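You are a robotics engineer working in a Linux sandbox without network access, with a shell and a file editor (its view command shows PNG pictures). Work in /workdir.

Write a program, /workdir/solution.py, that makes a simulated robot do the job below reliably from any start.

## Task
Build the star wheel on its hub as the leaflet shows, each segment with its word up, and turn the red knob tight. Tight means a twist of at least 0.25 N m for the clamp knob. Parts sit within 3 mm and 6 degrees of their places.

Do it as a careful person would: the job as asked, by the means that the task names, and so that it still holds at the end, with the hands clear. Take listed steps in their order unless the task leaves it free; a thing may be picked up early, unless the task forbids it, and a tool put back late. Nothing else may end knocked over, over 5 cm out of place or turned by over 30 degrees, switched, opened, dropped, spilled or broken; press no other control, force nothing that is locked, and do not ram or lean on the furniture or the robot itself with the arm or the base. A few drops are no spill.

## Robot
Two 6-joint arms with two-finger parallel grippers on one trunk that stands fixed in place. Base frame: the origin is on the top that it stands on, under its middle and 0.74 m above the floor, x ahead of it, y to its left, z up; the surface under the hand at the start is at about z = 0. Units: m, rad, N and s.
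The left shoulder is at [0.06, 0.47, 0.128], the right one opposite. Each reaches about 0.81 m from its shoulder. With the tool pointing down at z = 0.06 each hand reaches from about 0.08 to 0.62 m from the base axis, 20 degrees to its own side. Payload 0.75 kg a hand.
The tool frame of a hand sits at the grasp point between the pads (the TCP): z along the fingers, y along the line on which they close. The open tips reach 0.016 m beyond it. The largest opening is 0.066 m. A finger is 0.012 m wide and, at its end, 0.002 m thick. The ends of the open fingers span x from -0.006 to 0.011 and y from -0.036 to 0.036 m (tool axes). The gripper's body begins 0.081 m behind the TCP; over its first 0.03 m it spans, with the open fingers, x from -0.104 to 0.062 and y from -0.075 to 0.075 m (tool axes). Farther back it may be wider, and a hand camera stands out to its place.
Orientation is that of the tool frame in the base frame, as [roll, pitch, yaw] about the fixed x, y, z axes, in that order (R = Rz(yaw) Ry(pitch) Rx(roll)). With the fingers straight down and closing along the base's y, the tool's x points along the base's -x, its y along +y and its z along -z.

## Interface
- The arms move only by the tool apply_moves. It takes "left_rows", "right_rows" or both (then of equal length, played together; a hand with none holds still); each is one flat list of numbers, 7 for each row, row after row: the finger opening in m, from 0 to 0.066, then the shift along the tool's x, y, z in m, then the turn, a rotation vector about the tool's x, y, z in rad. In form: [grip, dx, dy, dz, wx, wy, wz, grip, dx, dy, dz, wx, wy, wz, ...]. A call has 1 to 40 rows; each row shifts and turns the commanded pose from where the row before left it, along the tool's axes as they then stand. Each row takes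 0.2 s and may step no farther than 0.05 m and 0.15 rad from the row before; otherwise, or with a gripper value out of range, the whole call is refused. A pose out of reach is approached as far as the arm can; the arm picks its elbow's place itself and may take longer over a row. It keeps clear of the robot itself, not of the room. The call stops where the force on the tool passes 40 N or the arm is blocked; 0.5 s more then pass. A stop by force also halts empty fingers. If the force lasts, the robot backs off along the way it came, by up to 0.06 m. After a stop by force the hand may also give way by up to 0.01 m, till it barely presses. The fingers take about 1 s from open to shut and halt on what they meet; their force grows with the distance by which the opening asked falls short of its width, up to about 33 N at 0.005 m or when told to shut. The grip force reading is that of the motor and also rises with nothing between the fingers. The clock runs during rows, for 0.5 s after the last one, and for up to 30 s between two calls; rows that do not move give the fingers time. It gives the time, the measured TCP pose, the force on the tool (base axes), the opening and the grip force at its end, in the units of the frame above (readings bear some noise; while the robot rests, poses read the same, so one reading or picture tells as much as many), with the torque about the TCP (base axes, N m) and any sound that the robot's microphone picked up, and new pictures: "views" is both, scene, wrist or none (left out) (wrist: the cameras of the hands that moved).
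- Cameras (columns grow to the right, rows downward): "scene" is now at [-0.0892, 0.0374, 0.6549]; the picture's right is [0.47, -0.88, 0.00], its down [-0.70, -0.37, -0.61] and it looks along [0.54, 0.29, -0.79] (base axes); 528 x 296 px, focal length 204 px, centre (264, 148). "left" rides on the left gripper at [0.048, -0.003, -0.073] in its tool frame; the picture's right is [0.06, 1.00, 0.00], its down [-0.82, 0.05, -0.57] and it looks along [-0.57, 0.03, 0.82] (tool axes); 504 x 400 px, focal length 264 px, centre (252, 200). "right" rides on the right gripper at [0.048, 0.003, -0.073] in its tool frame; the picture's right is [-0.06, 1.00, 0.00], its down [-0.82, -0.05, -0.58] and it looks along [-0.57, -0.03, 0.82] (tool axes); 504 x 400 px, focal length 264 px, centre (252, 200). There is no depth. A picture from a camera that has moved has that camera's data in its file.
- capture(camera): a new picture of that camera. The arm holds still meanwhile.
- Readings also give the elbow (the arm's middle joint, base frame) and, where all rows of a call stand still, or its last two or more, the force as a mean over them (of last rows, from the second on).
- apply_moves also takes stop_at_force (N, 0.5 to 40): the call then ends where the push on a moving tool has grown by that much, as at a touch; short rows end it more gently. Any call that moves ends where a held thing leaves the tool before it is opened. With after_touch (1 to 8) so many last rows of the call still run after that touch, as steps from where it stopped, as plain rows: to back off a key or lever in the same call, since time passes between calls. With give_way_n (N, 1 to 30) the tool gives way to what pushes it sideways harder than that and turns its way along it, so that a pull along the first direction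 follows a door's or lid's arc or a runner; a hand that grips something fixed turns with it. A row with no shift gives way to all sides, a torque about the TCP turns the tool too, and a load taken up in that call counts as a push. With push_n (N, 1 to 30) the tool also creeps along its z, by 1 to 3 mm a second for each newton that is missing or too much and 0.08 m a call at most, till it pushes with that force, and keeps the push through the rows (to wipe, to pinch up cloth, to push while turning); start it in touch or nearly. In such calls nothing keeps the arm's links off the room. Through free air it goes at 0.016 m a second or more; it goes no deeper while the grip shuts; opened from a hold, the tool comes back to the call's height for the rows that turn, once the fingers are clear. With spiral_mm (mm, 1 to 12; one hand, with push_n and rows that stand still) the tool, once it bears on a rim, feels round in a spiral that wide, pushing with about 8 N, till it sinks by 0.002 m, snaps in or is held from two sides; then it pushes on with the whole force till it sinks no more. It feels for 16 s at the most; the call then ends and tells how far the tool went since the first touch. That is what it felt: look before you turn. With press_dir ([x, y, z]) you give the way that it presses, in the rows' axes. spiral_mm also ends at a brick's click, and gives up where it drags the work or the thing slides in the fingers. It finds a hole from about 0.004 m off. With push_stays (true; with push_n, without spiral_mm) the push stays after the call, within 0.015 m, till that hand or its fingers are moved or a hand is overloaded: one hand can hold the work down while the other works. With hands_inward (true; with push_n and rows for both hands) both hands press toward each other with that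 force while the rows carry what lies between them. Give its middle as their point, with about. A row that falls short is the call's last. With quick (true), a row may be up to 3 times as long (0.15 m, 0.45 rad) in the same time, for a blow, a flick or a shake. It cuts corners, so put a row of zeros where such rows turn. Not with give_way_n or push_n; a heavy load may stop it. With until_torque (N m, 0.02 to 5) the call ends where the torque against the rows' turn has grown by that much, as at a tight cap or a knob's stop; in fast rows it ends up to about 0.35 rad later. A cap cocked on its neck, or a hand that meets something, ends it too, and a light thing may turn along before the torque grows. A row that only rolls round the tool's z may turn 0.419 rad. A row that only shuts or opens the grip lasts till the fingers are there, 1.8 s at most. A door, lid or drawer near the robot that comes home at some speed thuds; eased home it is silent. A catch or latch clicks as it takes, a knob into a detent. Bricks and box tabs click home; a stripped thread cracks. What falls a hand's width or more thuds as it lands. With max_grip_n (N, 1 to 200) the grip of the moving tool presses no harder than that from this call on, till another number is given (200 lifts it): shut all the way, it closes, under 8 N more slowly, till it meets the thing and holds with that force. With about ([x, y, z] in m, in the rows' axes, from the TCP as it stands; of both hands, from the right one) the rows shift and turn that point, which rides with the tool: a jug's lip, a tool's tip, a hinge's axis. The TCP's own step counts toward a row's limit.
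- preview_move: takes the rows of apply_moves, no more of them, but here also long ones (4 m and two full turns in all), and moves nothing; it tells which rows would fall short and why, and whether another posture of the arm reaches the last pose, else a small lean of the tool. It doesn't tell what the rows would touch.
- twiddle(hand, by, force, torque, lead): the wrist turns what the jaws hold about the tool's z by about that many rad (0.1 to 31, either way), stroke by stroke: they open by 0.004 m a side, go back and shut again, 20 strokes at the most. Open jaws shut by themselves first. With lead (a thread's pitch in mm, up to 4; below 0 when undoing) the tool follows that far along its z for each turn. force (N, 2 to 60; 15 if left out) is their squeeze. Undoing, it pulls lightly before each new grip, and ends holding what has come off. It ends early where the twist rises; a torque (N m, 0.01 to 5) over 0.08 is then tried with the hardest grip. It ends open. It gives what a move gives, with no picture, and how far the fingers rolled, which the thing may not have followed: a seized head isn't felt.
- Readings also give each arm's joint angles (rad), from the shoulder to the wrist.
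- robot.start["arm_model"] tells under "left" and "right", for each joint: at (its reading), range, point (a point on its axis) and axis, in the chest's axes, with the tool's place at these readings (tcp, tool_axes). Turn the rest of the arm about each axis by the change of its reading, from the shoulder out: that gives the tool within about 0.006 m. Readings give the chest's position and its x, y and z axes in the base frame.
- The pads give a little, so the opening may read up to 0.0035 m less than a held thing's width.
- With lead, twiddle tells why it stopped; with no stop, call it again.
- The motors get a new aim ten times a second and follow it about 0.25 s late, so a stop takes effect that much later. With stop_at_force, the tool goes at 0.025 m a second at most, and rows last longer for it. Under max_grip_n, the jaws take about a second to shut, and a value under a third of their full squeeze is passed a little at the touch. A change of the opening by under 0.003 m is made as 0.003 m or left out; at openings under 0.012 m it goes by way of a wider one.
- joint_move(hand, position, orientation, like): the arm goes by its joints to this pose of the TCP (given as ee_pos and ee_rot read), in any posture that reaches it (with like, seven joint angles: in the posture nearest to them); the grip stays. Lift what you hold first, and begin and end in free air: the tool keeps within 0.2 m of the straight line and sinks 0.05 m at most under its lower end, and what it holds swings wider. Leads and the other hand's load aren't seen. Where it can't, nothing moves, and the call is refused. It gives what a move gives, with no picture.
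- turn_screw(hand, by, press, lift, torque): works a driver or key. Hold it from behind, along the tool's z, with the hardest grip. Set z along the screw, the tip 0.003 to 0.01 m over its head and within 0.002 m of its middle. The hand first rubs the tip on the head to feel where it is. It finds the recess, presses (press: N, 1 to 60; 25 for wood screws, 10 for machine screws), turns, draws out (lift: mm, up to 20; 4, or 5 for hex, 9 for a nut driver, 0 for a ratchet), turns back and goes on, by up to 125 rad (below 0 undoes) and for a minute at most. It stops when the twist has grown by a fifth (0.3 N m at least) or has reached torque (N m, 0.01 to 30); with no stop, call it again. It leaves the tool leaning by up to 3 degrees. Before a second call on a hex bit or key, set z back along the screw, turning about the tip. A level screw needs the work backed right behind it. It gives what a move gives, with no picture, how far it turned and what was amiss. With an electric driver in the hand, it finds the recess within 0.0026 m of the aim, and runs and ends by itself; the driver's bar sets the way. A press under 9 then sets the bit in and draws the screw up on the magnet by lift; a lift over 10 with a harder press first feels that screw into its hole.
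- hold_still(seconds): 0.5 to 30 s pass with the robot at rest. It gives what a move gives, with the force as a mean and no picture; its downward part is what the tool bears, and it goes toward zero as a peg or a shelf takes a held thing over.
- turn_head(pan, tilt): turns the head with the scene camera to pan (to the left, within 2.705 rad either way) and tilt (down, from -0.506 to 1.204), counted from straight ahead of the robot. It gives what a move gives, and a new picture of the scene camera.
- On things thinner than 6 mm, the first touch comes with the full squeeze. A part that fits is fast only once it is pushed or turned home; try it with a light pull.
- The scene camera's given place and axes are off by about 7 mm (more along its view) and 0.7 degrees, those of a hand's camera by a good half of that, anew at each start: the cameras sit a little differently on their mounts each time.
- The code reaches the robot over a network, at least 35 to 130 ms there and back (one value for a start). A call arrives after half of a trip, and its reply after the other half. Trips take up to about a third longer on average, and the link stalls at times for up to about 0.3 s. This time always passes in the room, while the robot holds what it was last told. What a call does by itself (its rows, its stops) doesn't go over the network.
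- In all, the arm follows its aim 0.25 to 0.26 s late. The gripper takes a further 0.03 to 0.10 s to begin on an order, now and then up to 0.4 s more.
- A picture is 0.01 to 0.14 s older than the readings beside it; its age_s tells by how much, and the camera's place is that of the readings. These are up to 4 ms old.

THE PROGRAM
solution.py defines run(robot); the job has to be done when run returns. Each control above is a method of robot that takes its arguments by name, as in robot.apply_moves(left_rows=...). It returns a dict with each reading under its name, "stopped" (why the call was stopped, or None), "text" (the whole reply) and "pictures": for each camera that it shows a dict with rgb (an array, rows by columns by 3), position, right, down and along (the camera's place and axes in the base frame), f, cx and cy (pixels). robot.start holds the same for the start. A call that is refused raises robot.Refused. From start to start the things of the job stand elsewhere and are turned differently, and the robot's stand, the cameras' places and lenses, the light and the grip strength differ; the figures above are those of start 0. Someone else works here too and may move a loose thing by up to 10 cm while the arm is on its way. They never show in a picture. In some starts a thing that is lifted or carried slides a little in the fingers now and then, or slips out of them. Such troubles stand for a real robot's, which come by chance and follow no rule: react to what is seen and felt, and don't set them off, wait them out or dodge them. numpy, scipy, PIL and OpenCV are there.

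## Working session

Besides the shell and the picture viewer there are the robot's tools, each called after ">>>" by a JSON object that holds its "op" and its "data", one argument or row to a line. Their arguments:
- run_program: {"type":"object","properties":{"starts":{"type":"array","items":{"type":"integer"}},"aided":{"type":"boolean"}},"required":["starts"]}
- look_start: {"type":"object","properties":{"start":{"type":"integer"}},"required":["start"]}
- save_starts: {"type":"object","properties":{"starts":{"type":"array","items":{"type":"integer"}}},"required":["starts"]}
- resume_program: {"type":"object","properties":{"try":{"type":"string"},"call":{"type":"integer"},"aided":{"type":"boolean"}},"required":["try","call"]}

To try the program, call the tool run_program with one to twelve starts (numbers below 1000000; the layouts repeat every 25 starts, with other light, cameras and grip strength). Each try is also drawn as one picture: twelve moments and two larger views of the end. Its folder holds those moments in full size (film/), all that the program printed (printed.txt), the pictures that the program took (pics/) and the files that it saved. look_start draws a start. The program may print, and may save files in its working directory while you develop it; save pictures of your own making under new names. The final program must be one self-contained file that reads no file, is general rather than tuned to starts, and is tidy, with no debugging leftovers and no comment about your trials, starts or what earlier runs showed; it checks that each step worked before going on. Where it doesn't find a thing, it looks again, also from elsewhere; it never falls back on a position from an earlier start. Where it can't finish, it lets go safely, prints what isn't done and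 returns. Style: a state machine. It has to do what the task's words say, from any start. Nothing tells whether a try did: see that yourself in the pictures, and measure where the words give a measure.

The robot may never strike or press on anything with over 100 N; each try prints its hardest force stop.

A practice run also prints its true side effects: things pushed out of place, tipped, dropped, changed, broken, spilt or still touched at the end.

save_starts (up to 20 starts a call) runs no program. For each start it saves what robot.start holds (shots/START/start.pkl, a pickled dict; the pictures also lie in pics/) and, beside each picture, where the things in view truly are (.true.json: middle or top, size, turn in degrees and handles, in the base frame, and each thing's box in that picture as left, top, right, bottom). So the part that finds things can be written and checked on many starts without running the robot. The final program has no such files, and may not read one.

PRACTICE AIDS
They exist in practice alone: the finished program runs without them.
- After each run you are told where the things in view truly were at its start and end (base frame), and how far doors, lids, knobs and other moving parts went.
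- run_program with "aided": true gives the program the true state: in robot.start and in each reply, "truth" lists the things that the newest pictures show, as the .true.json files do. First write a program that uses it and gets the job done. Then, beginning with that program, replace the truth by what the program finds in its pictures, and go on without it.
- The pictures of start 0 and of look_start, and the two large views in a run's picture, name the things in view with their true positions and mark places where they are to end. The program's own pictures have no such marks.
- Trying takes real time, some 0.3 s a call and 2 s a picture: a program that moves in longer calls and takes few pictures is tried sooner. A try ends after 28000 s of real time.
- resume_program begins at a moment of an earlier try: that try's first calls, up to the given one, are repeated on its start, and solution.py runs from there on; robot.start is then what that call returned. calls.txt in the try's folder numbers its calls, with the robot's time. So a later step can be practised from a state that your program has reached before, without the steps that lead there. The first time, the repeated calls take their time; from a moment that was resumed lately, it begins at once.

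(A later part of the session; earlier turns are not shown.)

```bash
cd /workdir && grep -v "^    " runs/050_start11002/trace.txt | grep -E "GRASP|DROP|DRAG|: " | head -70 | cut -c1-160; echo; grep -v "^    " runs/050_start11010/trace.txt | grep -E "GRASP|DROP|DRAG|: |where" | cut -c1-160
```

```text
[39] t=74 cpu=0.1 GRASP green askew None cost 0.00 fetch False w 0.034 slide [-1.  0. -0.  0. -7. -2.]
INSERT: a move ended early: stopped in row 7 (left hand): the held thing left the tool; the commanded pose is now the measured one
[61] t=104 cpu=0.1 GRASP green askew None cost 0.00 fetch False w 0.0352 slide [-2. -0.  2.  1.  2.  4.]
[99] t=147 cpu=0.1 GRASP green askew None cost 0.00 fetch False w 0.034 slide [-0.  0.  0.  3. -8.  3.]
[138] t=186 cpu=0.1 GRASP green askew None cost 0.30 fetch False w 0.0374 slide [ -1.   1.   1.  -2.  -8. -19.]
INSERT: a move ended early: stopped in row 6 (left hand): the held thing left the tool; the commanded pose is now the measured one
[159] t=214 cpu=0.1 GRASP green askew None cost 0.00 fetch False w 0.0348 slide [ -0.   0.  -0.  -1. -17.  -0.]
[211] t=273 cpu=0.1 GRASP spacer askew None cost 0.00 fetch False w 0.027 slide [  0.   1.   2.   0.  -2. -14.]
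[247] t=314 cpu=0.1 GRASP spacer askew None cost 0.00 fetch False w 0.0266 slide [  0.   0.   0.  -2.   4. -36.]
DROP spacer [0.456 0.273 0.077]
INSERT: dropped on purpose
[269] t=345 cpu=0.0 GRASP spacer askew None cost 0.00 fetch False w 0.0 slide [0. 0. 0. 0. 0. 0.]
GRASP: lifting ended early: stopped in row 5 (left hand): the held thing left the tool; the commanded pose is now the measured one
[288] t=374 cpu=0.1 GRASP spacer askew None cost 0.00 fetch False w 0.0266 slide [  0.   1.   1.   2.   5. -19.]
[322] t=412 cpu=0.1 GRASP spacer askew None cost 0.17 fetch False w 0.0266 slide [  0.   1.   0.  -4.  -4. -12.]
[359] t=462 cpu=0.1 GRASP white askew None cost 0.00 fetch False w 0.0511 slide [-1.  0.  0.  5.  7. -1.]
DROP white [ 0.096 -0.014  0.084]
INSERT: dropped on purpose
[386] t=504 cpu=0.1 GRASP white askew None cost 0.00 fetch False w 0.0511 slide [-1.  0. -1. -3. -1.  0.]
[430] t=548 cpu=0.4 GRASP white askew None cost 0.00 fetch False w 0.0525 slide [-2.  0.  3.  8. 12. -2.]
[464] t=591 cpu=1.4 GRASP white askew None cost 0.00 fetch False w 0.0514 slide [-1.  0.  2. -9.  7. -1.]
DROP white [ 0.1   -0.035  0.092]
INSERT: dropped on purpose
[517] t=713 cpu=0.1 GRASP white askew [-0.003 -0.004 -1.     0.013] cost 2.09 fetch True w 0.0529 slide [-0. -1. -2. -2. -8.  7.]
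[539] t=743 cpu=0.1 GRASP white askew [-0.004 -0.002 -1.     0.013] cost 2.21 fetch True w 0.0511 slide [-0.  0.  1. -1. -1. -2.]
[567] t=778 cpu=0.1 GRASP white askew [-0.003 -0.003 -1.     0.013] cost 2.21 fetch True w 0.0514 slide [-0.  0.  0. -1. -1. -1.]
[592] t=807 cpu=0.1 GRASP white askew [-0.004 -0.002 -1.     0.013] cost 2.21 fetch True w 0.0518 slide [-0.  0. -1. -2. -2. -4.]
[615] t=832 cpu=0.1 GRASP white askew [-0.003 -0.002 -1.     0.013] cost 2.21 fetch True w 0.0514 slide [-0.  0. -2.  4. -9.  1.]
[638] t=867 cpu=0.1 GRASP white askew [-0.003 -0.001 -1.     0.013] cost 2.21 fetch True w 0.0514 slide [-0.  0. -1.  2. -8. -2.]
[663] t=895 cpu=0.1 GRASP white askew [-0.004 -0.003 -1.     0.013] cost 2.21 fetch True w 0.0514 slide [-0.  0.  0. -1. -3. -2.]
[690] t=925 cpu=0.1 GRASP white askew [-0.004 -0.002 -1.     0.013] cost 2.21 fetch True w 0.0514 slide [-0.  0. -0.  2. -5. -1.]
[714] t=958 cpu=0.0 GRASP white askew [-0.004 -0.002 -1.     0.013] cost 2.21 fetch True w 0.0 slide [ 0.  0. -0.  0.  0.  0.]
GRASP: lifting ended early: stopped in row 5 (left hand): the held thing left the tool; the commanded pose is now the measured one
[736] t=988 cpu=0.1 GRASP white askew [-0.004 -0.002 -1.     0.013] cost 2.21 fetch True w 0.0514 slide [-0.  0. -0.  3. -6. -2.]
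[761] t=1013 cpu=0.0 GRASP white askew [-0.007 -0.003 -1.     0.013] cost 2.21 fetch True w 0.0178 slide [ 0.  0. -0.  0.  0.  0.]
GRASP: lifting ended early: stopped in row 5 (left hand): the held thing left the tool; the commanded pose is now the measured one
[784] t=1047 cpu=0.1 GRASP white askew [-0.005 -0.003 -1.     0.013] cost 2.21 fetch True w 0.0518 slide [ -0.   0.  -2.  -0. -10.  -2.]
[809] t=1086 cpu=0.1 GRASP white askew [ 0.008  0.001 -1.     0.012] cost 2.04 fetch True w 0.0522 slide [ 2.  0. -1. -0.  5. -2.]
PARK: no free way to a place
[837] t=1133 cpu=0.1 GRASP white askew [ 0.    -0.002 -1.     0.012] cost 2.04 fetch True w 0.0533 slide [-1. -0.  0. -3.  7.  4.]
[864] t=1192 cpu=0.1 GRASP white askew [ 1.    -0.005 -0.007 -0.008] cost 0.36 fetch True w 0.0533 slide [-1.  0.  1. -3. 15. -0.]
[883] t=1220 cpu=0.1 GRASP white askew None cost 0.00 fetch False w 0.0514 slide [-1.  0.  2.  0. 17. -1.]
[921] t=1270 cpu=0.1 GRASP knob askew None cost 0.17 fetch False w 0.0403 slide [  0.  -0.  -1. -30.  -6.   1.]
DROP knob [0.169 0.4   0.132]
INSERT: dropped on purpose
REACH: a move ended early: out of reach
[960] t=1354 cpu=0.1 GRASP knob askew [-0.003  0.006 -1.     0.035] cost 1.58 fetch True w 0.0562 slide [-1. -0.  0.  1.  7.  1.]
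Not done: 1 x knob not on the hub.
Not done: the knob isn't tight.
  note 44 apply_moves ['stopped in row 7 (left hand): the held thing left the tool; the commanded pose is now the measured one']
  note 142 apply_moves ['stopped in row 6 (left hand): the held thing left the tool; the commanded pose is now the measured one']
  note 271 apply_moves ['stopped in row 5 (left hand): the held thing left the tool; the commanded pose is now the measured one']
  note 716 apply_moves ['stopped in row 5 (left hand): the held thing left the tool; the commanded pose is now the measured one']
  note 763 apply_moves ['stopped in row 5 (left hand): the held thing left the tool; the commanded pose is now the measured one']
  note 791 apply_moves ['stopped in row 1 (left hand): the held thing left the tool; the commanded pose is now the measured one']
  note 948 apply_moves ["left hand out of reach, approached as far as the arm can: row 2 (row 2: the arm would meet the robot's body; short by 0.015 m and 0.0 r

[37] t=77 cpu=0.1 GRASP green askew None cost 0.00 fetch False w 0.0336 slide [ -1.  -0.  -1.  -2. -20.   5.]
[82] t=125 cpu=0.1 GRASP green askew None cost 0.17 fetch False w 0.0345 slide [-1. -0.  0.  3. -8.  8.]
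DROP green [0.477 0.533 0.103]
INSERT: dropped on purpose
[108] t=162 cpu=0.1 GRASP green askew None cost 0.30 fetch False w 0.0357 slide [ 0.  0. -0. -6. -6. -3.]
[151] t=214 cpu=0.1 DRAG green askew None cost 1.00 fetch True w 0.0204 slide None
[164] t=229 cpu=0.0 GRASP green askew None cost 0.47 fetch False w 0.0 slide [0. 0. 0. 0. 0. 0.]
GRASP: lifting ended early: stopped in row 5 (left hand): the held thing left the tool; the commanded pose is now the measured one
[183] t=258 cpu=0.1 GRASP green askew None cost 0.47 fetch False w 0.0339 slide [ 1. -1. -1. -1. -4. 10.]
DROP green [0.234 0.463 0.1  ]
INSERT: dropped on purpose
[206] t=295 cpu=0.1 GRASP green askew None cost 0.30 fetch False w 0.0363 slide [-0. -0.  2. 10. 20.  5.]
[243] t=340 cpu=0.1 GRASP spacer askew None cost 0.00 fetch False w 0.0264 slide [ 0.  1.  0.  2.  4. -4.]
DROP spacer [0.511 0.276 0.092]
INSERT: dropped on purpose
[265] t=377 cpu=0.1 GRASP spacer askew None cost 0.00 fetch False w 0.0267 slide [  0.   1.   2.  16.   6. -25.]
[307] t=425 cpu=0.1 GRASP spacer askew None cost 0.00 fetch False w 0.0264 slide [  0.   1.   0.   4.  -1. -36.]
DROP spacer [0.547 0.245 0.107]
INSERT: dropped on purpose
[338] t=481 cpu=0.1 GRASP spacer askew [-0.986 -0.168  0.001  0.045] cost 1.59 fetch True w 0.0273 slide [-1. -0. -0. -5. -2.  7.]
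[367] t=543 cpu=0.1 GRASP spacer askew [-0.984  0.177  0.004  0.045] cost 0.68 fetch True w 0.0606 slide [ 1. -0.  0. -8.  3.  6.]
[391] t=578 cpu=0.1 GRASP spacer askew None cost 0.00 fetch False w 0.0264 slide [ 0.  1. -0.  7. -0. -1.]
[430] t=636 cpu=0.1 GRASP spacer askew None cost 0.35 fetch False w 0.0273 slide [ 0. -4.  2.  4. 18. 84.]
DROP spacer [0.158 0.357 0.071]
INSERT: dropped on purpose
The spacer is no longer where it was.
The spacer is no longer where it was.
The spacer is no longer where it was.
The spacer is no longer where it was.
The spacer is no longer where it was.
[601] t=1047 cpu=0.1 GRASP spacer askew [-0.985 -0.173  0.005  0.045] cost 1.69 fetch True w 0.0273 slide [-0. -1.  0. -1. -1. 14.]
PARK: a move ended early: stopped in row 5 (left hand): the held thing left the tool; the commanded pose is now the measured one
INSPECT: no place to look from
The spacer is no longer where it was.
The spacer is no longer where it was.
[682] t=1214 cpu=0.1 GRASP spacer askew [-0.986  0.167  0.005  0.046] cost 1.62 fetch True w 0.0273 slide [  0.   0.   0. -10.   2.  11.]
[715] t=1274 cpu=0.1 GRASP spacer askew [-0.982 -0.188  0.001  0.045] cost 0.68 fetch True w 0.0606 slide [   -1.    -0.    28. -3141.    -8.     7.]
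PARK: a move ended early: stopped in row 33 (left hand): the held thing left the tool; the commanded pose is now the measured one
REACH: a move ended early: out of reach
[767] t=1360 cpu=0.0 GRASP spacer askew [ 1.    -0.009  0.004 -0.015] cost 0.33 fetch True w 0.066 slide None
GRASP: the fingers met something on their way down
[779] t=1383 cpu=0.0 GRASP spacer askew [ 1.     0.003  0.    -0.015] cost 0.36 fetch True w 0.066 slide None
GRASP: the fingers met something on their way down
[799] t=1418 cpu=0.1 GRASP spacer askew [ 1.    -0.     0.003 -0.015] cost 0.37 fetch True w 0.0606 slide [-2. -0.  0. 10. -4.  5.]
[818] t=1444 cpu=0.1 GRASP spacer askew None cost 0.00 fetch False w 0.0264 slide [-0. -1.  0. -2.  2. 21.]
[852] t=1489 cpu=0.2 GRASP white askew None cost 0.00 fetch False w 0.0522 slide [ -2.  -1.   3. -13.  -8.  19.]
[888] t=1532 cpu=0.1 GRASP white askew None cost 0.00 fetch False w 0.0531 slide [ 0. -0.  1. -2.  2.  2.]
[928] t=1586 cpu=0.1 GRASP white askew None cost 0.90 fetch True w 0.0243 slide [-2. -2. -1. -6. -6. 46.]
[948] t=1608 cpu=0.1 GRASP white askew None cost 0.30 fetch False w 0.0516 slide [ 1. -0.  1. -1. -8.  3.]
INSERT: a move ended early: stopped in row 8 (left hand): the held thing left the tool; the commanded pose is now the measured one
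[975] t=1655 cpu=0.1 GRASP white askew [ 0.    -0.004 -1.     0.012] cost 1.92 fetch True w 0.0513 slide [ 2.  0.  4. -9. 15. -8.]
[1026] t=1751 cpu=0.1 GRASP white askew [ 1.    -0.002  0.007 -0.007] cost 0.36 fetch True w 0.0531 slide [-1. -1.  1.  6.  7.  5.]
[1046] t=1779 cpu=0.1 GRASP white askew None cost 0.30 fetch False w 0.0525 slide [  0.  -1.   1. -13.   3.  12.]
Not done: 1 x knob not on the hub.
Not done: the knob isn't tight.
  note 166 apply_moves ['stopped in row 5 (left hand): the held thing left the tool; the commanded pose is now the measured one']
  note 607 apply_moves ['stopped in row 5 (left hand): the held thing left the tool; the commanded pose is now the measured one']
  note 720 apply_moves ['stopped in row 33 (left hand): the held thing left the tool; the commanded pose is now the measured one']
  note 741 apply_moves ["left hand out of reach, approached as far as the arm can: row 1 (row 1: the arm would meet the robot's body; short by 0.006 m and 0.0 r
  note 767 apply_moves ["left hand out of reach, approached as far as the arm can: row 1 (row 1: the arm would meet the robot's body; short by 0.006 m and 0.017
  note 779 apply_moves ["left hand out of reach, approached as far as the arm can: row 2 (row 2: the arm would meet the robot's body; short by 0.003 m and 0.0 r
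  note 953 apply_moves ['heard: thud', 'stopped in row 8 (left hand): the held thing left the tool; the commanded pose is now the measured one']
```

```bash
cd /workdir && cat src/68_grips.py src/40_world.py
```

```text
# ---------------------------------------------------------------- ways to grip

TOOTH_RADIUS = 0.0608
TOOTH = {"green": (0.033, 0.05), "white": (0.05, OPEN)}
WING = {"green": 0.016, "white": 0.024}
LEANS = np.radians([(pitch, 0) for pitch in range(-70, 71, 5)] + [(0, roll) for roll in (-35, -25, 25, 35)])


class Grip:
    """A way to take a thing: the tool's pose and its way out in the thing's frame, and the jaws' opening
    on the thing and before."""

    def __init__(self, tool, width, opening, cost, away=UP):
        self.tool, self.width, self.opening, self.cost, self.away = tool, width, opening, cost, away

    def on(self, T, back=0.0):
        """The tool's pose on a thing that has the pose T, or so far back from there."""
        return T @ pose(p=back * self.away) @ self.tool


def body_distance(kind, points):
    return min(solid.distance(points).min() for solid in SOLIDS[kind])


def wing_middle(kind, side, z):
    return rot_z(side * PI / 3) @ (TOOTH_RADIUS, -side * (0.001 + WING[kind] / 2), z)


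def grips(kind, for_fitting):
    """The grips on an upright thing, the best first.  Those for fitting leave room for the rest of the wheel."""
    if kind == "spacer":
        pinches = [((0.0325, 0, 0.018), a, 0.027, 0.042, 0) for a in (PI / 2, -PI / 2)]
    elif kind == "knob":
        pinches = [(np.r_[polar(-PINCH[0], a), 0.023], a, 0.038, 0.056, 0) for a in (np.arange(6) + 0.5) * PI / 3]
    elif kind == "hub":
        pinches = [((0, 0, z), a, width, 0.028, cost) for a in np.arange(12) * PI / 6
                   for z, width, cost in ((0.058, 0.016, 0), (0.08, 0.01, 0.8))]
    else:
        pinches = [((TOOTH_RADIUS, 0, z), a, *TOOTH[kind], cost + 0.3 * (a == 0))
                   for a in (PI, 0) for z, cost in ((0.004, 0), (0.007, 0.5))[:1 if for_fitting else 2]]
        pinches += [(wing_middle(kind, side, z), side * PI / 3 + a, WING[kind], WING[kind] + 0.016, cost)
                    for side in (1, -1) for a in (0, PI) for z, cost in ((0.004, 0.3), (0.007, 0.7)) if not for_fitting]
    pitches = np.radians((0, 10, -10, 20, -20) + (() if for_fitting else (30, -30, 40, -40, 50, -50)))
    rolls, found = (0, 0.1, -0.1, 0.2, -0.2), []
    for (point, yaw, width, opening, cost), pitch, roll in itertools.product(pinches, pitches, rolls):
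        tool = hand_pose(point, yaw, pitch, roll)
        tool = moved(tool, dz=max(0.0035 - apply(tool, finger_points(opening))[:, 2].min(), 0))
        top = THREAD_TOP if kind == "hub" else SOLIDS[kind][-1].z1
        bite = top - max(apply(tool, PINCH + (0, side * width / 2, 0))[2] for side in (1, -1))
        tool = moved(tool, *(tool[:2, 2] * min(bite, 0.007) * (kind in SEGMENTS)))
        if body_distance(kind, apply(tool, finger_points(opening))) > 0.0025 and bite > 0.0035:
            found.append(Grip(tool, width, opening, cost + abs(pitch) + 4 * abs(roll)))
    return sorted(found, key=lambda grip: grip.cost)


def drags(kind, T=IDENTITY):
    """Ways to set both fingertips on top of a thing in any pose, to slide it over the mat.  They have no width."""
    opening, found = 0.02 if kind in SEGMENTS else 0.012, []
    for offset in np.vstack([(0, 0), polar(0.015, line(0, 2 * PI, 6))]):
        column = middle(kind, T) + (*offset, 0) + np.arange(0.08, -0.02, -0.0005)[:, None] * UP
        inside = np.min([solid.distance(apply(inverse(T), column)) for solid in SOLIDS[kind]], 0) < 0.0003
        for yaw, pitch in itertools.product(line(0, 2 * PI, 16), np.radians((0, 20, -20, 35, -35, 50, -50))):
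            tool = inverse(T) @ hand_pose(column[inside.argmax()] + 0.0045 * abs(np.sin(pitch)) * UP, yaw, pitch)
            if inside.any() and body_distance(kind, apply(tool, finger_points(opening))) > -0.002:
                found.append(Grip(tool, None, opening, 0.4 + 0.3 * abs(pitch) + 20 * length(offset), T[2, :3]))
    return found


def opposite_faces(kind):
    """Where the fingers can close on a thing: the point between them, their line, width, opening and cost."""
    x, y, z = np.eye(3)
    around = [rot_z(a) @ x for a in np.arange(18) * PI / 18]
    if kind == "spacer":
        return [((0.0325, 0, 0.014), x, 0.027, 0.044, 0), ((0.0342, 0, 0.014), y, 0.0608, OPEN, 0.1),
                ((0.033, 0, 0.014), z, 0.028, 0.046, 0)]
    if kind == "knob":
        return [((0, 0, height), across, width, OPEN, cost) for across in around
                for height, width, cost in ((0.0285, 0.04, 0), (0.0024, 0.0578, 0.2))]
    if kind == "hub":
        return [((0, 0, 0.06), across, 0.016, 0.03, 0) for across in around]
    half = SOLIDS[kind][0].z1 / 2
    wings = [(wing_middle(kind, side, half), rot_z(side * PI / 3) @ y, WING[kind], WING[kind] + 0.016, 0.3)
             for side in (1, -1)]
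    faces = [((*xy, half), z, 2 * half, 0.03, 0.2) for xy in ((0.058, 0), (0.024, 0), (0.034, 0.04), (0.034, -0.04))]
    return [((TOOTH_RADIUS, 0, half), y, *TOOTH[kind], 0)] + wings + faces


def disorder(kind, T):
    """How far a thing is from upright.  A part counts as farther if its long side isn't level."""
    tilt = np.arccos(np.clip(abs(T[2, 2]) if kind == "spacer" else T[2, 2], -1, 1))
    return tilt + 0.6 * abs(T[2, 1]) * (kind not in ("knob", "hub"))


def above_table(tool, opening):
    body = apply(tool, HAND_BALLS[:, :3])[:, 2] - HAND_BALLS[:, 3]
    return body.min() > 0.008 and apply(tool, finger_points(opening))[:, 2].min() > 0.0015


def over(kind, load, tool, xy):
    """Shifts the tool so that the part it holds touches the table, with its middle over a point."""
    return moved(tool, *(xy - middle(kind, tool @ load)[:2]), -heights_of(kind, tool @ load).min())


def leans(kind, load, opening):
    """The leans of the tool in which it can set a part down, and how far each leaves that from upright."""
    tools = [(lean, over(kind, load, hand_pose((0, 0, 0), 0, *lean), np.zeros(2))) for lean in LEANS]
    return sorted((disorder(kind, tool @ load) + 0.3 * abs(lean[1]), *lean) for lean, tool in tools
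                  if above_table(tool, opening))


def askew_grips(kind, T):
    """The grips on a thing in any pose.  Those cost least in which it can be set down most nearly upright."""
    up, backs, found = T[2, :3], np.arange(0, 0.05, 0.004)[:, None, None], []
    for (contact, y, width, opening, cost), sign in itertools.product(opposite_faces(kind), (1, -1)):
        y, slope = sign * y, abs(y @ up)
        if slope > (0.15 if kind == "knob" else 0.62):
            continue
        away = (up - (y @ up) * y) / np.sqrt(1 - slope ** 2)
        for pitch in np.radians(np.arange(-60, 61, 10)):
            R = np.column_stack([np.cross(away, y), y, -away]) @ rot_y(pitch)
            for depth in (0.008, 0.004, 0.0):
                tool = pose(R, contact - R @ (PINCH - (0, 0, depth)))
                way_in = apply(tool, finger_points(opening, FINE_FINGER_POINTS)) + backs * away
                squeeze = body_distance(kind, apply(tool, finger_points(width, FINE_FINGER_POINTS)))
                if above_table(T @ tool, opening) and -0.003 < squeeze < 0.002 and body_distance(kind, way_in) > 0.002:
                    left = min(leans(kind, inverse(tool), opening), default=(PI, 0))[0]
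                    total = cost + left + 0.3 * abs(pitch) + slope + 30 * (0.008 - depth)
                    found.append(Grip(tool, width - 2 * squeeze, opening, total, away))
                    break
    return sorted(found, key=lambda grip: grip.cost)

# ---------------------------------------------------------------- where things are, and how the arm errs

MOUNT = pose(rot_matrix((-0.4898, -0.4607, 1.4589)), (0.0477, -0.0028, -0.0731))
FLAT_STEPS = [0, 1, 5]
PICTURE_NOISE = np.diag(np.square([0.0003] * 3 + [0.002] * 3))


class Survey:
    """Least squares over all sightings, for the places of things on the table and for the arm's errors:
    joint offsets (6), sag of the joints under the hand's weight (6) and the camera's seat (6)."""
    EXPECTED = np.array([0] * 6 + [0, 0.007, 0.007, 0.02, 0.035, 0] + [0] * 6)
    SPREAD = np.array([0.025] * 6 + [1e-5, 0.01, 0.01, 0.03, 0.03, 1e-5] + [0.003] * 3 + [0.007] * 3)
    PLACE_SPREAD = np.array([0.03, 0.03, 0.3])

    def __init__(self):
        self.errors, self.places, self.sightings = self.EXPECTED.copy(), [], []
        self.covariance = np.diag(self.SPREAD ** 2)

    @staticmethod
    def levers(q):
        T = forward(q)
        return -jacobian(q, T[:3, 3] - 0.1 * T[:3, 2])[2]

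    def joint_errors(self, q):
        return self.errors[:6] + self.errors[6:12] * self.levers(q)

    def mount(self):
        return MOUNT @ from_step(self.errors[12:])

    def tool(self, q):
        return forward(q + self.joint_errors(q))

    def joints(self, T):
        """The readings at which the tool truly has the pose T; None if the arm can't take it."""
        q = solve_joints(T)
        if q is not None:
            q = q - self.joint_errors(q)
        return q if q is not None and np.all((q > JOINT_LOW) & (q < JOINT_HIGH)) else None

    def camera(self, q, levers):
        """The camera's pose, and its step in the base frame with each error."""
        T, places, axes = chain(q + self.errors[:6] + self.errors[6:12] * levers)
        T = T @ self.mount()
        turns = np.vstack([np.cross(places, axes).T, axes.T])
        return T, np.hstack([turns, turns * levers, adjoint(T)])

    def add_place(self, T):
        self.places.append(T)
        self.covariance = np.pad(self.covariance, (0, 3))
        self.covariance[-3:, -3:] = np.diag(self.PLACE_SPREAD ** 2)
        return len(self.places) - 1

    def model(self, camera, index):
        """A place in the camera's frame, its derivatives, and the unknowns that these belong to."""
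        T, steps = camera
        J = np.hstack([-adjoint(inverse(self.places[index])) @ steps, np.eye(6)[:, FLAT_STEPS]])
        first = len(self.errors) + 3 * index
        return inverse(T) @ self.places[index], J, np.r_[:len(self.errors), first:first + 3]

    def predict(self, q, index):
        T, J, unknowns = self.model(self.camera(q, self.levers(q)), index)
        return T, J @ self.covariance[np.ix_(unknowns, unknowns)] @ J.T + PICTURE_NOISE

    def add_sighting(self, q, index, fit):
        information = np.linalg.solve(np.eye(6) + fit.information @ PICTURE_NOISE, fit.information)
        self.sightings.append((tuple(q), self.levers(q), index, inverse(fit.measured), information))

    def solve(self, rounds=2):
        n = len(self.errors)
        for done in range(rounds):
            H = np.diag(np.r_[self.SPREAD, np.tile(self.PLACE_SPREAD, len(self.places))] ** -2.0)
            pull = np.zeros(len(H))
            pull[:n] = (self.EXPECTED - self.errors) / self.SPREAD ** 2
            cameras = {}
            for age, (q, levers, index, measured, information) in enumerate(reversed(self.sightings)):
                if q not in cameras:
                    cameras[q] = self.camera(np.array(q), levers)
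                T, J, unknowns = self.model(cameras[q], index)
                miss = to_step(measured @ T)
                settled = age > 0 or done > 0
                weighted = J.T @ information / (1 + settled * (miss @ information @ miss) / 20)
                H[np.ix_(unknowns, unknowns)] += weighted @ J
                pull[unknowns] -= weighted @ miss
            self.covariance = np.linalg.inv(H)
            step = self.covariance @ pull
            self.errors += step[:n]
            self.places = [T @ flat(*d) for T, d in zip(self.places, step[n:].reshape(-1, 3))]
```

```bash
cd /workdir && cat src/60_bench.py && cat tools/common.py tools/calls.py tools/replay.py
```

```text
# ---------------------------------------------------------------- what is on the bench

NEEDED = {"hub": 1, "green": 3, "spacer": 3, "white": 3, "knob": 1}
SPOT_HEIGHT = {"hub": 0.025, "green": 0.01, "spacer": 0.018, "white": 0.01, "knob": 0.03}


def slot_pose(slot, z):
    return flat(0, 0, slot * 2 * PI / 3, z)


class Thing:
    """A loose thing.  It is measured once the hand camera has fitted it at its present place.
    While it stands upright on the table, the survey keeps that place; otherwise askew is its pose."""

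    def __init__(self, kind, index):
        self.kind, self.index, self.askew, self.tried = kind, index, None, []
        self.measured = self.fetched = self.overlooked = False

    def cost(self, grip):
        """Grips like those that have failed on it cost more."""
        return grip.cost + 0.4 * sum(np.abs(grip.tool - other.tool).max() < 0.05 for other in self.tried)


class Bench:
    """The loose things, and the parts that sit on the hub."""

    def __init__(self, survey):
        self.survey, self.things, self.seated, self.lost = survey, [], [], []

    def of_kind(self, kind):
        return [thing for thing in self.things if thing.kind == kind]

    def upright(self, kind):
        return [thing for thing in self.of_kind(kind) if thing.askew is None]

    @property
    def hub(self):
        return next(iter(self.of_kind("hub")), None)

    def count_seated(self, kind):
        return sum(part == kind for part, _ in self.seated)

    def count_missing(self, kind):
        return NEEDED[kind] - self.count_seated(kind) - len(self.of_kind(kind))

    def next_kind(self):
        """The kind of part that the leaflet asks for now; None once the knob is on."""
        return next((kind for kind in SEAT if self.count_seated(kind) < NEEDED[kind]), None)

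    def free_slots(self, kind):
        """A slot is a turn about the hub's axis, in thirds."""
        return [slot for slot in (np.arange(6) / 2 if kind == "knob" else range(3)) if (kind, slot) not in self.seated]

    def place(self, thing):
        return self.survey.places[thing.index] if thing.askew is None else thing.askew

    def set_place(self, thing, T):
        """Takes note of a pose that may or may not be upright on the table."""
        if thing.kind == "spacer" and T[2, 2] < 0:
            T = flipped(thing.kind, T)
        upright = T[2, 2] > np.cos(0.06) and (middle(thing.kind, T) - MIDDLE[thing.kind])[2] < 0.003
        thing.askew, thing.measured = None if upright else T, True
        if upright:
            self.renew(thing, flat(*T[:2, 3], heading(T[:, 0])))

    def slot_of(self, thing):
        """The free slot of the hub whose pins or thread a thing is on, if any."""
        T = inverse(self.place(self.hub)) @ self.place(thing)
        if thing.kind != self.next_kind() or T[2, 2] < 0.96 or not 0.015 < T[2, 3] < ENTRY[thing.kind]:
            return None
        return next((slot for slot in self.free_slots(thing.kind)
                     if length((middle(thing.kind, T) - middle(thing.kind, slot_pose(slot, 0)))[:2]) < 0.004), None)

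    def centre(self, thing):
        return middle(thing.kind, self.place(thing))

    def add(self, kind, T):
        self.things.append(Thing(kind, self.survey.add_place(T)))
        return self.things[-1]

    def add_spot(self, kind, xy):
        return self.add(kind, upright_at(kind, xy, 0))

    def is_double(self, thing):
        return any(other is not thing and other.measured and length(self.centre(other) - self.centre(thing)) < 0.015
                   for other in self.things)

    def lose(self, thing):
        self.things.remove(thing)
        self.lost.append(thing)

    def recognise(self, thing):
        """A thing that turns up where one was lost has only been overlooked, and keeps what was tried on it."""
        for lost in self.lost:
            if lost.kind == thing.kind and length(self.centre(lost) - self.centre(thing)) < 0.008:
                thing.overlooked, thing.tried = True, lost.tried
        return thing.overlooked

    def renew(self, thing, T=None):
        """Starts a new place for a thing that may have moved."""
        thing.index = self.survey.add_place(self.place(thing) if T is None else T)

    def members_of(self, kind):
        """The bodies that make up a thing.  The knob turns, so it is left out of the hub's."""
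        parts = [(part, slot_pose(slot, SEAT[part])) for part, slot in self.seated if kind == "hub" and part != "knob"]
        return [(kind, IDENTITY)] + parts

    def members(self, thing):
        return self.members_of(thing.kind)

    def bodies_of(self, thing):
        return placed(self.place(thing), self.members(thing))

    def bodies(self, skip=None):
        found = [body for thing in self.things if thing is not skip for body in self.bodies_of(thing)]
        return found if skip is self.hub and skip else found + self.knob_bodies()

    def in_the_way(self, thing):
        """What the fingers have to keep clear of to take a thing."""
        return self.bodies(thing) + self.bodies_of(thing)[1:] + self.knob_bodies()

    def knob_bodies(self):
        """A knob on the hub may be anywhere on its thread, so it is taken to be at both ends."""
        ends = ((0, SEAT["knob"]), (0.25, KNOB_START)) if self.hub and self.count_seated("knob") else ()
        return [("knob", self.place(self.hub) @ slot_pose(slot, z)) for slot, z in ends]

    def visible_share(self, view, members, T, others):
        """How much of some bodies, at the world pose T, a view shows."""
        seen = inverse(view.camera) @ T
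        shown = view.visible_edges(members, seen, view.from_here(others))[0]
        return len(shown) / max(len(view.visible_edges(members, seen, framed=False)[0]), 1)

    def observe(self, view, thing, extra=(), least=0.3):
        """Measures a thing in a hand picture.  True: done.  False: it isn't there.  None: the picture can't tell."""
        view.camera = self.survey.tool(view.joints) @ self.survey.mount()
        members, others = self.members(thing), self.bodies(thing) + list(extra)
        if length(self.centre(thing) - view.camera[:3, 3]) > 0.36:
            return None
        if self.visible_share(view, members, self.place(thing), others) < (least if thing.measured else 0.7):
            return None
        others = view.from_here(others + self.knob_bodies() * (thing is self.hub))
        found = self.find_upright(view, thing, others) if thing.askew is None else self.refit_askew(view, thing, others)
        if found:
            self.read_word(view, thing, extra)
        return found

    def read_word(self, view, thing, extra=()):
        """Both faces of a segment have the same shape; a picture may show which of them bears the word."""
        T, others = inverse(view.camera) @ self.place(thing), view.from_here(self.bodies(thing) + list(extra))
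        if thing.kind in SEGMENTS and shows_word(view, thing.kind, T, others) is bool(inverse(T)[2, 3] < 0):
            self.set_place(thing, flipped(thing.kind, self.place(thing)))

    def find_upright(self, view, thing, others):
        first = self.refit(view, thing, others, 30) if thing.measured else False
        if first is not False:
            return first
        old = thing.index
        self.renew(thing, self.hunt(view, thing))
        found = self.refit(view, thing, others, 55)
        if found:
            thing.measured = True
        else:
            thing.index = old
        return found if found or not thing.measured else False

    def refit_askew(self, view, thing, others):
        doubt = loose_spread(thing.kind, 0.002, 0.03)
        fit = view.fit(self.members(thing), inverse(view.camera) @ thing.askew, doubt, others, 7)
        found = fit.verdict(30, 0.58)
        if found:
            self.set_place(thing, view.camera @ fit.T)
        return found

    def hunt(self, view, thing):
        """The best match near a thing's place, at any turn."""
        kind, members = thing.kind, self.members(thing)
        yaws = np.arange(0, 2 * PI if len(members) > 1 else PERIOD[kind], PI / 30)
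        found = view.sweep(members, [upright_at(kind, self.centre(thing)[:2], yaw) for yaw in yaws], 0.036, 0.003)[1]
        yaws = heading(found[:, 0]) + np.linspace(-0.08, 0.08, 7)
        return view.sweep(members, [upright_at(kind, middle(kind, found)[:2], yaw) for yaw in yaws], 0.004, 0.001)[1]

    def height_on_hub(self, view, kind, slots):
        """How high a picture shows a part on the hub's pins or thread, and its slot; None if it shows none."""
        hub = inverse(view.camera) @ self.place(self.hub)
        others, best = placed(hub, self.members(self.hub)), (0, None)
        for z, slot in itertools.product(np.arange(SEAT[kind], ENTRY[kind] + 0.002, 0.003), slots):
            guess = hub @ slot_pose(slot, z)
            fit = view.fit([(kind, IDENTITY)], guess, spread((0.0008, 0.0008, 0.002), 0.02), others, 4)
            found = middle(kind, inverse(hub) @ fit.T)
            aside = length((found - middle(kind, slot_pose(slot, z)))[:2])
            if fit.share > max(best[0], 0.68) and fit.hits > 25 and aside < 0.002:
                best = (fit.share + 0.05, (found[2] - MIDDLE[kind][2], slot))
        return best[1]

    def refit(self, view, thing, others, hits):
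        guess, doubt = self.survey.predict(view.joints, thing.index)
        known = np.minimum(np.sqrt(np.diag(doubt)), [0.004] * 3 + [0.05] * 3) / np.sqrt(np.diag(doubt))
        loose = doubt * np.outer(known, known) + spread((0.002, 0.002, 0.0018), (0.003, 0.003, 0.04))
        fit = view.fit(self.members(thing), guess, loose, others, 7)
        if not fit.verdict(hits):
            return fit.verdict(hits)
        miss = to_step(inverse(guess) @ fit.measured)
        if miss @ np.linalg.solve(np.eye(6) + fit.information @ doubt, fit.information) @ miss > 30:
            found = view.camera @ fit.T
            self.renew(thing, flat(*found[:2, 3], heading(found[:, 0])))
        self.survey.add_sighting(view.joints, thing.index, fit)
        self.survey.solve()
        return True
import glob,pickle,json,sys,time,os
def _load(parts):
    for f in sorted(glob.glob('/workdir/src/*.py')):
        if int(os.path.basename(f)[:2])<=parts: exec(compile(open(f).read(),f,'exec'),globals())
_load(int(os.environ.get('UPTO',89)))
np.set_printoptions(precision=4,suppress=True,linewidth=200)
def kind_of(n):
    for k,v in(('green star','green'),('white star','white'),('spacer','spacer'),('wheel hub','hub'),('clamp','knob')):
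        if k in n: return v
def truepose(t):
    k=kind_of(t['name']);y=np.radians(t['yaw']-(0 if k=='knob' else 90));off={'green':.0411,'white':.0411,'spacer':.0306}.get(k,0)
    return flat(t['centre'][0]-off*np.cos(y),t['centre'][1]-off*np.sin(y),y,t['foot_top_z'][0])
def readT(r): return pose(Rotation.from_euler('xyz',r['left_ee_rot']).as_matrix(),r['left_ee_pos'])
def loadlog(run): return pickle.load(open(sorted(glob.glob(f'/workdir/runs/{run}*'))[0]+'/log.pkl','rb'))
def big(v,z=2): return cv2.resize(v.rgb.astype(np.uint8),None,fx=z,fy=z,interpolation=cv2.INTER_CUBIC)
def dots(o,uv,z=2,col=(255,0,255)):
    for p in uv: cv2.circle(o,tuple(np.round(((p+.5)*z-.5)*8).astype(int)),8,col,-1,cv2.LINE_AA,3)
def tile(ims,n,f='/workdir/view/a.png'):
    h=max(i.shape[0] for i in ims);w=max(i.shape[1] for i in ims)
    ims=[np.pad(i,((0,h-i.shape[0]),(0,w-i.shape[1]),(0,0))) for i in ims]
    while len(ims)%n: ims.append(ims[0]*0)
    cv2.imwrite(f,np.vstack([np.hstack(ims[r*n:r*n+n]) for r in range(len(ims)//n)])[...,::-1])
import sys;sys.path.insert(0,'/workdir/tools')
from common import *
L=loadlog(sys.argv[1])
for i in range(int(sys.argv[2]),int(sys.argv[3])):
    n,kw,r=L[i]
    if 'clock' not in r: continue
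    t=[(kind_of(x['name']),x['centre'],x['yaw']) for x in r.get('truth') or [] if kind_of(x['name']) in('hub','knob')]
    print(i,n[:5],len(kw.get('left_rows',[]))//7,kw.get('left_rows',[None])[0],r['clock'],r['left_ee_pos'],'q5',r['left_joint angles'][6],'F',r['left_force'],'Tz',r['left_ft_torque'][2],'w',r['left_width'],(r['stopped'] or '')[:40],t)
"""replay(RUN, upto, src=None): runs the program on the logged replies; returns module globals and job at the call `upto`."""
import pickle,glob,sys,os,builtins,numpy as np
class Stop(BaseException): pass
def replay(run,upto,file=None,hook=None):
    d=sorted(glob.glob(f'/workdir/runs/{run}*'))[0]
    L=pickle.load(open(d+'/log.pkl','rb'))
    os.makedirs('/tmp/rp',exist_ok=True);os.chdir('/tmp/rp')
    G={'__name__':'sol'};exec(compile(open(file or d+'/solution.py').read(),'sol','exec'),G)
    class R:
        start=L[0][2];Refused=type('Refused',(Exception,),{});n=0
        def __getattr__(s,name):
            def f(**kw):
                s.n+=1
                if s.n>=upto or s.n>=len(L): raise Stop()
                if L[s.n][0]!=name: builtins.print('DIVERGED',s.n,name,L[s.n][0]);raise Stop()
                if 'left_rows' in kw and (len(kw['left_rows'])!=len(L[s.n][1]['left_rows']) or np.abs(np.array(kw['left_rows'])-L[s.n][1]['left_rows']).max()>2e-3): builtins.print('rows differ',s.n)
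                return L[s.n][2]
            return f
    robot=G['Logged'](R()) if 'Logged' in G else R();job=G['Job'](robot)
    if 'saboteur' in G: G['saboteur'](job);G['trace'](job)
    if hook: hook(G,job)
    try: job.run()
    except Stop: pass
    return G,job,L
```

```bash
cd /workdir && cat src/70_hand.py src/45_room.py
```

```text
# ---------------------------------------------------------------- going places, looking and holding

class Hand:
    """The left hand in the room, with what it holds.  Looking for a fallen part, it stays above headroom.
    An aim is the place in the hand camera's picture at which a thing is to show, and its cost."""
    AIMS = ((0, -0.47, 0.0), (0, -0.3, 0.05), (0.5, -0.47, 0.15), (-0.5, -0.47, 0.15), (0, 0.1, 0.2), (0, 0.4, 0.3))
    ROUGH_AIMS, SLANTING_AIMS = AIMS[1::3], AIMS[4:5]
    TURNS, PITCHES = (0, 0.4, -0.4, 0.9, -0.9, 1.6, -1.6, 2.4, -2.4), (0, 0.25, -0.25, 0.5, -0.5, -0.8)
    FARTHER = (0, 0.035, 0.07, 0.11)

    def __init__(self, arm, bench, room):
        self.arm, self.bench, self.room, self.survey = arm, bench, room, arm.survey
        self.kind = self.load = self.grip = None
        self.headroom = 0.0

    def holds(self):
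        return self.kind is not None and self.arm.grip == 0 and abs(self.arm.width - self.grip.width) < 0.007

    def take(self, kind, grip):
        self.arm.set_grip(0.0)
        if abs(self.arm.width - grip.width) > 0.005:
            raise Trouble("the fingers didn't close on the part")
        self.kind, self.grip, self.load = kind, grip, inverse(grip.tool)
        if kind == "spacer" and self.load[2, 2] > 0:
            self.load = flipped(kind, self.load)

    def release(self, opening):
        self.kind = None
        self.arm.set_grip(opening)

    def put_down_here(self):
        """Lowers what the hand still holds till it touches, and lets go."""
        if self.holds():
            height = heights_of(self.kind, self.arm.tool @ self.load).min()
            self.shift(moved(self.arm.tool, dz=-height), 0.004, stop_at_force=10)
        self.release(min(OPEN, self.arm.width + 0.012))

    def check_load(self, view):
        """The jaws' opening tells whether the part is still held, and the picture how it sits."""
        if not self.holds():
            raise Trouble("the part is no longer in the hand")
        if self.kind != "hub":
            self.measure_load(view)

    def carried(self, T):
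        return [] if self.kind is None else [(self.kind, T @ self.load)]

    def gap(self, q, bodies=None, opening=None, floor=True, loaded=True):
        bodies = self.bench.bodies() if bodies is None else bodies
        load = apply(self.load, body_points(self.kind)) if self.kind and loaded else None
        return self.room.clearance(q + self.survey.joint_errors(q), opening or self.arm.width, bodies, load, floor)

    def fits(self, T, margin, **options):
        q = self.survey.joints(T)
        return q is not None and self.gap(q, **options) > margin

    def straight(self, start, goal, step=0.015):
        """Joint angles along a straight move of the tool; None if some are out of reach."""
        turn, shift = rot_vector(start[:3, :3].T @ goal[:3, :3]), goal[:3, 3] - start[:3, 3]
        n = int(max(length(shift) / step, length(turn) / 0.1)) + 1
        path = [self.survey.joints(pose(start[:3, :3] @ rot_matrix(t * turn), start[:3, 3] + t * shift))
                for t in np.arange(1, n + 1) / n]
        return None if any(q is None for q in path) else path

    def shift(self, goal, step=0.015, **options):
        """A straight move.  Returns why it stopped short, or None."""
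        path = self.straight(self.arm.tool, goal, step)
        if path is None:
            raise Trouble("a place is out of reach")
        return self.arm.follow(path, **options)

    def detours(self, q):
        """Ways out into the open from the joint angles q."""
        T = self.survey.tool(q)
        lifted = [self.survey.joints(moved(T, dz=dz)) for dz in (0.1, 0.05, 0.02) if T[2, 3] + dz < 0.25]
        lifted = [p for p in lifted if p is not None][:2]
        home = np.array([np.clip(q[0], 0.3, 0.9), -0.15, 1.75, 0, 1.55, q[5]])
        return [[q], [q, home], [q] + lifted[:1] + [home]] + [[q, p] for p in lifted]

    def tip_height(self, q):
        return apply(self.survey.tool(q), PINCH)[2]

    def route(self, goal):
        """A way that keeps clear of what is known, and that doesn't dip down on what may have been moved."""
        start, bodies = self.arm.q, self.bench.bodies()
        ends = [self.gap(q, bodies) - 0.003 for q in (start, goal)]
        lowest = min(self.tip_height(start), self.tip_height(goal), max(SAFE_HEIGHT, self.headroom)) - 0.01
        routes = [np.array(a + b[::-1]) for a in self.detours(start) for b in self.detours(goal) if ends[1] > -0.003]
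        routes.sort(key=lambda route: length(np.diff(route, axis=0) * (2, 2, 2, 1, 1, 0.5)).sum())
        for wanted, route in itertools.product((0.02, 0.008), routes):
            steps = np.vstack([line(a, b, int(np.abs((b - a) * (2, 2, 2, 1, 1, 0.7)).max() / 0.06) + 1)
                               for a, b in zip(route, route[1:])])[1:]
            margins = np.min([end + 1.5 * wanted * np.abs(steps - q).max(1) for end, q in zip(ends, (start, goal))], 0)
            if all(self.tip_height(q) > lowest and self.gap(q, bodies) > min(margin, wanted)
                   for q, margin in zip(steps, margins)):
                return list(route[1:])
        return None

    def lift(self, dz):
        """Goes straight up, by as much of dz as the arm has room for.  Returns why it stopped short, or None."""
        alone = {"bodies": [], "floor": False, "loaded": False}
        least = min(self.gap(self.arm.q, **alone), 0) - 0.003
        goals = (moved(self.arm.tool, dz=share * dz) for share in (1, 0.7, 0.45, 0.25) if dz > 0)
        goal = next((T for T in goals if self.straight(self.arm.tool, T) and self.fits(T, least, **alone)), None)
        return None if goal is None else self.shift(goal, 0.011)

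    def rise(self, height):
        self.lift(height - self.tip_height(self.arm.q))

    def go(self, T):
        self.travel(self.survey.joints(T))

    def travel(self, goal):
        route = None if goal is None else self.route(goal)
        if route is None:
            raise Trouble("no free way to a place")
        stop = self.arm.follow(route + [goal], 0.7 if self.kind else 1.0)
        if stop:
            raise Trouble(f"a move ended early: {stop}")

    def viewpoint(self, thing, like, aims, also):
        """A tool pose, turned much like the given one, from which the hand camera sees a thing well, and also some
        bodies that are given in its frame.  If its place is known only roughly, it leaves room round it."""
        view, mount, bench = View(self.arm.robot.start["pictures"]["left"]), self.survey.mount(), self.bench
        self.arm.mask_fingers(view)
        T, others, members = bench.place(thing), bench.bodies(thing), bench.members(thing)
        kind, place = next((body for body in also if body[0] == "knob"), members[0])
        target, nearest = middle(kind, T @ place), 0.11 + 0.055 * (not thing.measured) + EXTENT[kind]
        choices = sorted(itertools.product(self.TURNS, self.PITCHES, self.FARTHER, aims),
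                         key=lambda c: 0.5 * abs(c[0]) + abs(c[1]) + 4 * c[2] + c[3][2])
        best = (np.inf, None)
        for turn, pitch, farther, (u, v, cost) in choices:
            cost += 0.5 * abs(turn) + abs(pitch) + 4 * farther
            if cost > best[0] - 0.1:
                break
            R = rot_z(turn) @ like[:3, :3] @ rot_y(pitch)
            sight = mount[:3, :3] @ (u, v, 1) / length((u, v, 1))
            tool = pose(R, target - R @ (mount[:3, 3] + sight * (nearest + farther)))
            if apply(tool, PINCH)[2] > self.headroom and self.fits(tool, 0.022):
                view.camera, hiding = tool @ mount, others + self.carried(tool)
                cost += sum(3 * (1 - bench.visible_share(view, group, T, hiding)) for group in (members, also) if group)
                best = min(best, (cost, tool), key=lambda choice: choice[0])
        if best[1] is None:
            raise Trouble("no place to look from")
        return best[1]

    def look_at(self, thing, like, aims=AIMS, also=()):
        """Goes to look at a thing, and measures it.  Returns whether it was found, and the picture."""
        self.go(self.viewpoint(thing, like, aims, list(also)))
        view = self.arm.look()
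        return self.bench.observe(view, thing, self.carried(self.arm.tool)), view

    def measure_load(self, view):
        """Measures how the held part sits between the fingers, in which it may have slid."""
        mount, members, pinch = self.survey.mount(), [(self.kind, IDENTITY)], pose(p=PINCH)
        doubt = adjoint(inverse(self.load) @ pinch)
        doubt = doubt @ spread((0.002, 0.001, 0.002), (0.04, 0.06, 0.03)) @ doubt.T
        best = view.fit(members, inverse(mount) @ self.load, doubt)
        for slide in np.random.default_rng(0).normal(size=(40, 6)) * (0.003, 0, 0.003, 0.1, 0.25, 0.08):
            if best.share > 0.85:
                break
            guess = inverse(mount) @ pinch @ from_step(slide) @ inverse(pinch) @ self.load
            fit = view.fit(members, view.fit(members, guess, 25 * doubt, reach=16).T, doubt)
            if fit.hits * fit.share > 1.2 * best.hits * best.share:
                best = fit
        if best.share >= 0.6:
            self.load = mount @ best.T


# ---------------------------------------------------------------- keeping clear

OPEN, SAFE_HEIGHT = 0.066, 0.125
OTHER_SIDE, OTHER_SIDE_HEIGHT = -0.08, 0.04
PINCH = np.array([0.004, 0.0, 0.016])
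HAND_BALLS = np.array(
    [(x, y, -0.095, 0.014) for x in (-0.01, 0.01) for y in np.linspace(-0.061, 0.061, 7)]
    + [(x, y, z, 0.018) for x, z in ((-0.088, -0.118), (-0.066, -0.13)) for y in (-0.017, 0.017)]
    + [(0.052, 0, -0.079, 0.011), (0.03, 0, -0.09, 0.012), (-0.035, 0, -0.125, 0.02), (0, 0, -0.125, 0.032),
       (0, 0, -0.165, 0.036), (0, 0, -0.205, 0.04)])
FINGER_POINTS, FINE_FINGER_POINTS = (
    np.array([(x, y, PINCH[2] - h) for h in heights for x in (-0.0005 - 0.34 * h, 0.004, 0.0086 + 0.27 * h)
              for y in (0.09 * h, 0.002 + 0.33 * h)])
    for heights in ((0, 0.005, 0.01, 0.018, 0.028, 0.04, 0.055, 0.07), np.arange(0, 0.07, 0.0025)))
FOOT_RADIUS = 0.112
ROBOT_FEET = [Rods(FOOT_RADIUS, 0, 0.02, 0, 0, [SHOULDER[:2]]), Rods(0.08, 0, 0.08, 0, 0, [SHOULDER[:2]]),
              Rods(0.06, 0, 0.17, 0, 0, [SHOULDER[:2]]), Rods(0.05, 0, 0.02, 0, 0), Rods(0.03, 0, 1.0, 0, 0)]

# The robot's controller keeps these points of the hand so far from the arm's own base.
GUARD_POINTS = np.array([(0, 0.03, -0.055), (0, -0.03, -0.055)])
GUARDS = [(Rods(0, 0, 0.03, 0, 0, [SHOULDER[:2]]), 0.158), (Rods(0, 0, 0.178, 0, 0, [SHOULDER[:2]]), 0.068)]


def finger_points(opening, points=FINGER_POINTS):
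    side = points + (0, opening / 2, 0)
    return np.vstack([side, side * (1, -1, 1)])


@functools.lru_cache(None)
def body_points(kind):
    """Points round the outside of a thing."""
    found = []
    for solid in SOLIDS[kind]:
        ring = solid.outline[::4] if isinstance(solid, Prism) else arc(solid.radius, 0, 2 * PI, 12, solid.centres[0])
        found += [at_height(ring, solid.z0), at_height(ring, solid.z1)]
    return np.vstack(found)


def heights_of(kind, T):
    return apply(T, body_points(kind))[:, 2]


class Room:
    """The wall, the leaflet, the robot's own feet and the bodies on the table."""

    def __init__(self):
        self.wall = self.leaflet = None
        self.doubt, self.guard = 0.02, 0.0

    def furniture_distance(self, points):
        distance = -apply(inverse(self.wall), points)[..., 1]
        if self.leaflet is not None:
            x, y, z = np.moveaxis(apply(inverse(self.leaflet), points), -1, 0)
            ahead = (z * LEAFLET_RUN - x * LEAFLET_HEIGHT) / np.hypot(LEAFLET_RUN, LEAFLET_HEIGHT)
            outside = np.stack([ahead, np.abs(y) - LEAFLET_WIDTH / 2, z - LEAFLET_HEIGHT], -1)
            distance = np.minimum(distance, length(np.maximum(outside, 0)) + np.minimum(outside.max(-1), 0))
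        return distance - self.doubt

    def distance(self, points, bodies=()):
        found = [self.furniture_distance(points)] + [solid.distance(points) for solid in ROBOT_FEET]
        for kind, T in bodies:
            if length(points - middle(kind, T)).min() < EXTENT[kind] + 0.07:
                local = apply(inverse(T), points)
                found += [solid.distance(local) for solid in SOLIDS[kind]]
        return np.min(found, 0)

    def meets(self, eye, rays):
        """Which rays from a point meet the furniture or the robot's feet on their way to the table."""
        ways = rays / np.maximum(-rays[..., 2:] / eye[2], 1.5)
        return np.any([self.distance(eye + share * ways) < 0.002 for share in np.linspace(0.2, 1, 24)], 0)

    def clearance(self, q, opening, bodies=(), load=None, floor=True):
        """The least gap between the arm at its true joint angles q and the room.  load: points that ride along.
        The elbow strays much less than the hand, so its gap counts fourfold."""
        T, places, axes = chain(q)
        tips = finger_points(opening) if load is None else np.vstack([finger_points(opening), load])
        points = apply(T, np.vstack([HAND_BALLS[:, :3], tips]))
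        radii = np.pad(HAND_BALLS[:, 3], (0, len(tips)))
        gaps = self.distance(points, bodies) - radii
        heights = points[:, 2] - radii - OTHER_SIDE_HEIGHT * (points[:, 1] < OTHER_SIDE)
        lowest = heights[:None if floor else len(HAND_BALLS)].min()
        corner, sideways = arm_corner(q), 0.04 * axes[1]
        elbow_points = np.array([p + side * sideways for p in (corner, places[2]) for side in (1, -1)])
        elbow = self.furniture_distance(elbow_points) - 0.022
        forearm = self.furniture_distance(line(places[2], places[3], 5)) - 0.04
        upper_arm = length(points[:len(HAND_BALLS), None] - line(SHOULDER, corner, 8)) - HAND_BALLS[:, 3:] - 0.035
        guarded = min(foot.distance(apply(T, GUARD_POINTS)).min() - radius for foot, radius in GUARDS)
        return min(gaps.min(), lowest, 4 * elbow.min(), forearm.min(), upper_arm.min(), guarded - self.guard)


def hand_pose(point, yaw, pitch=0.0, roll=0.0):
    """The tool's pose with its fingertips at a point: pointing down, then leant about its y and x."""
    R = rot_z(yaw) @ DOWN @ rot_y(pitch) @ rot_x(roll)
    return pose(R, np.array(point) - R @ PINCH)
```

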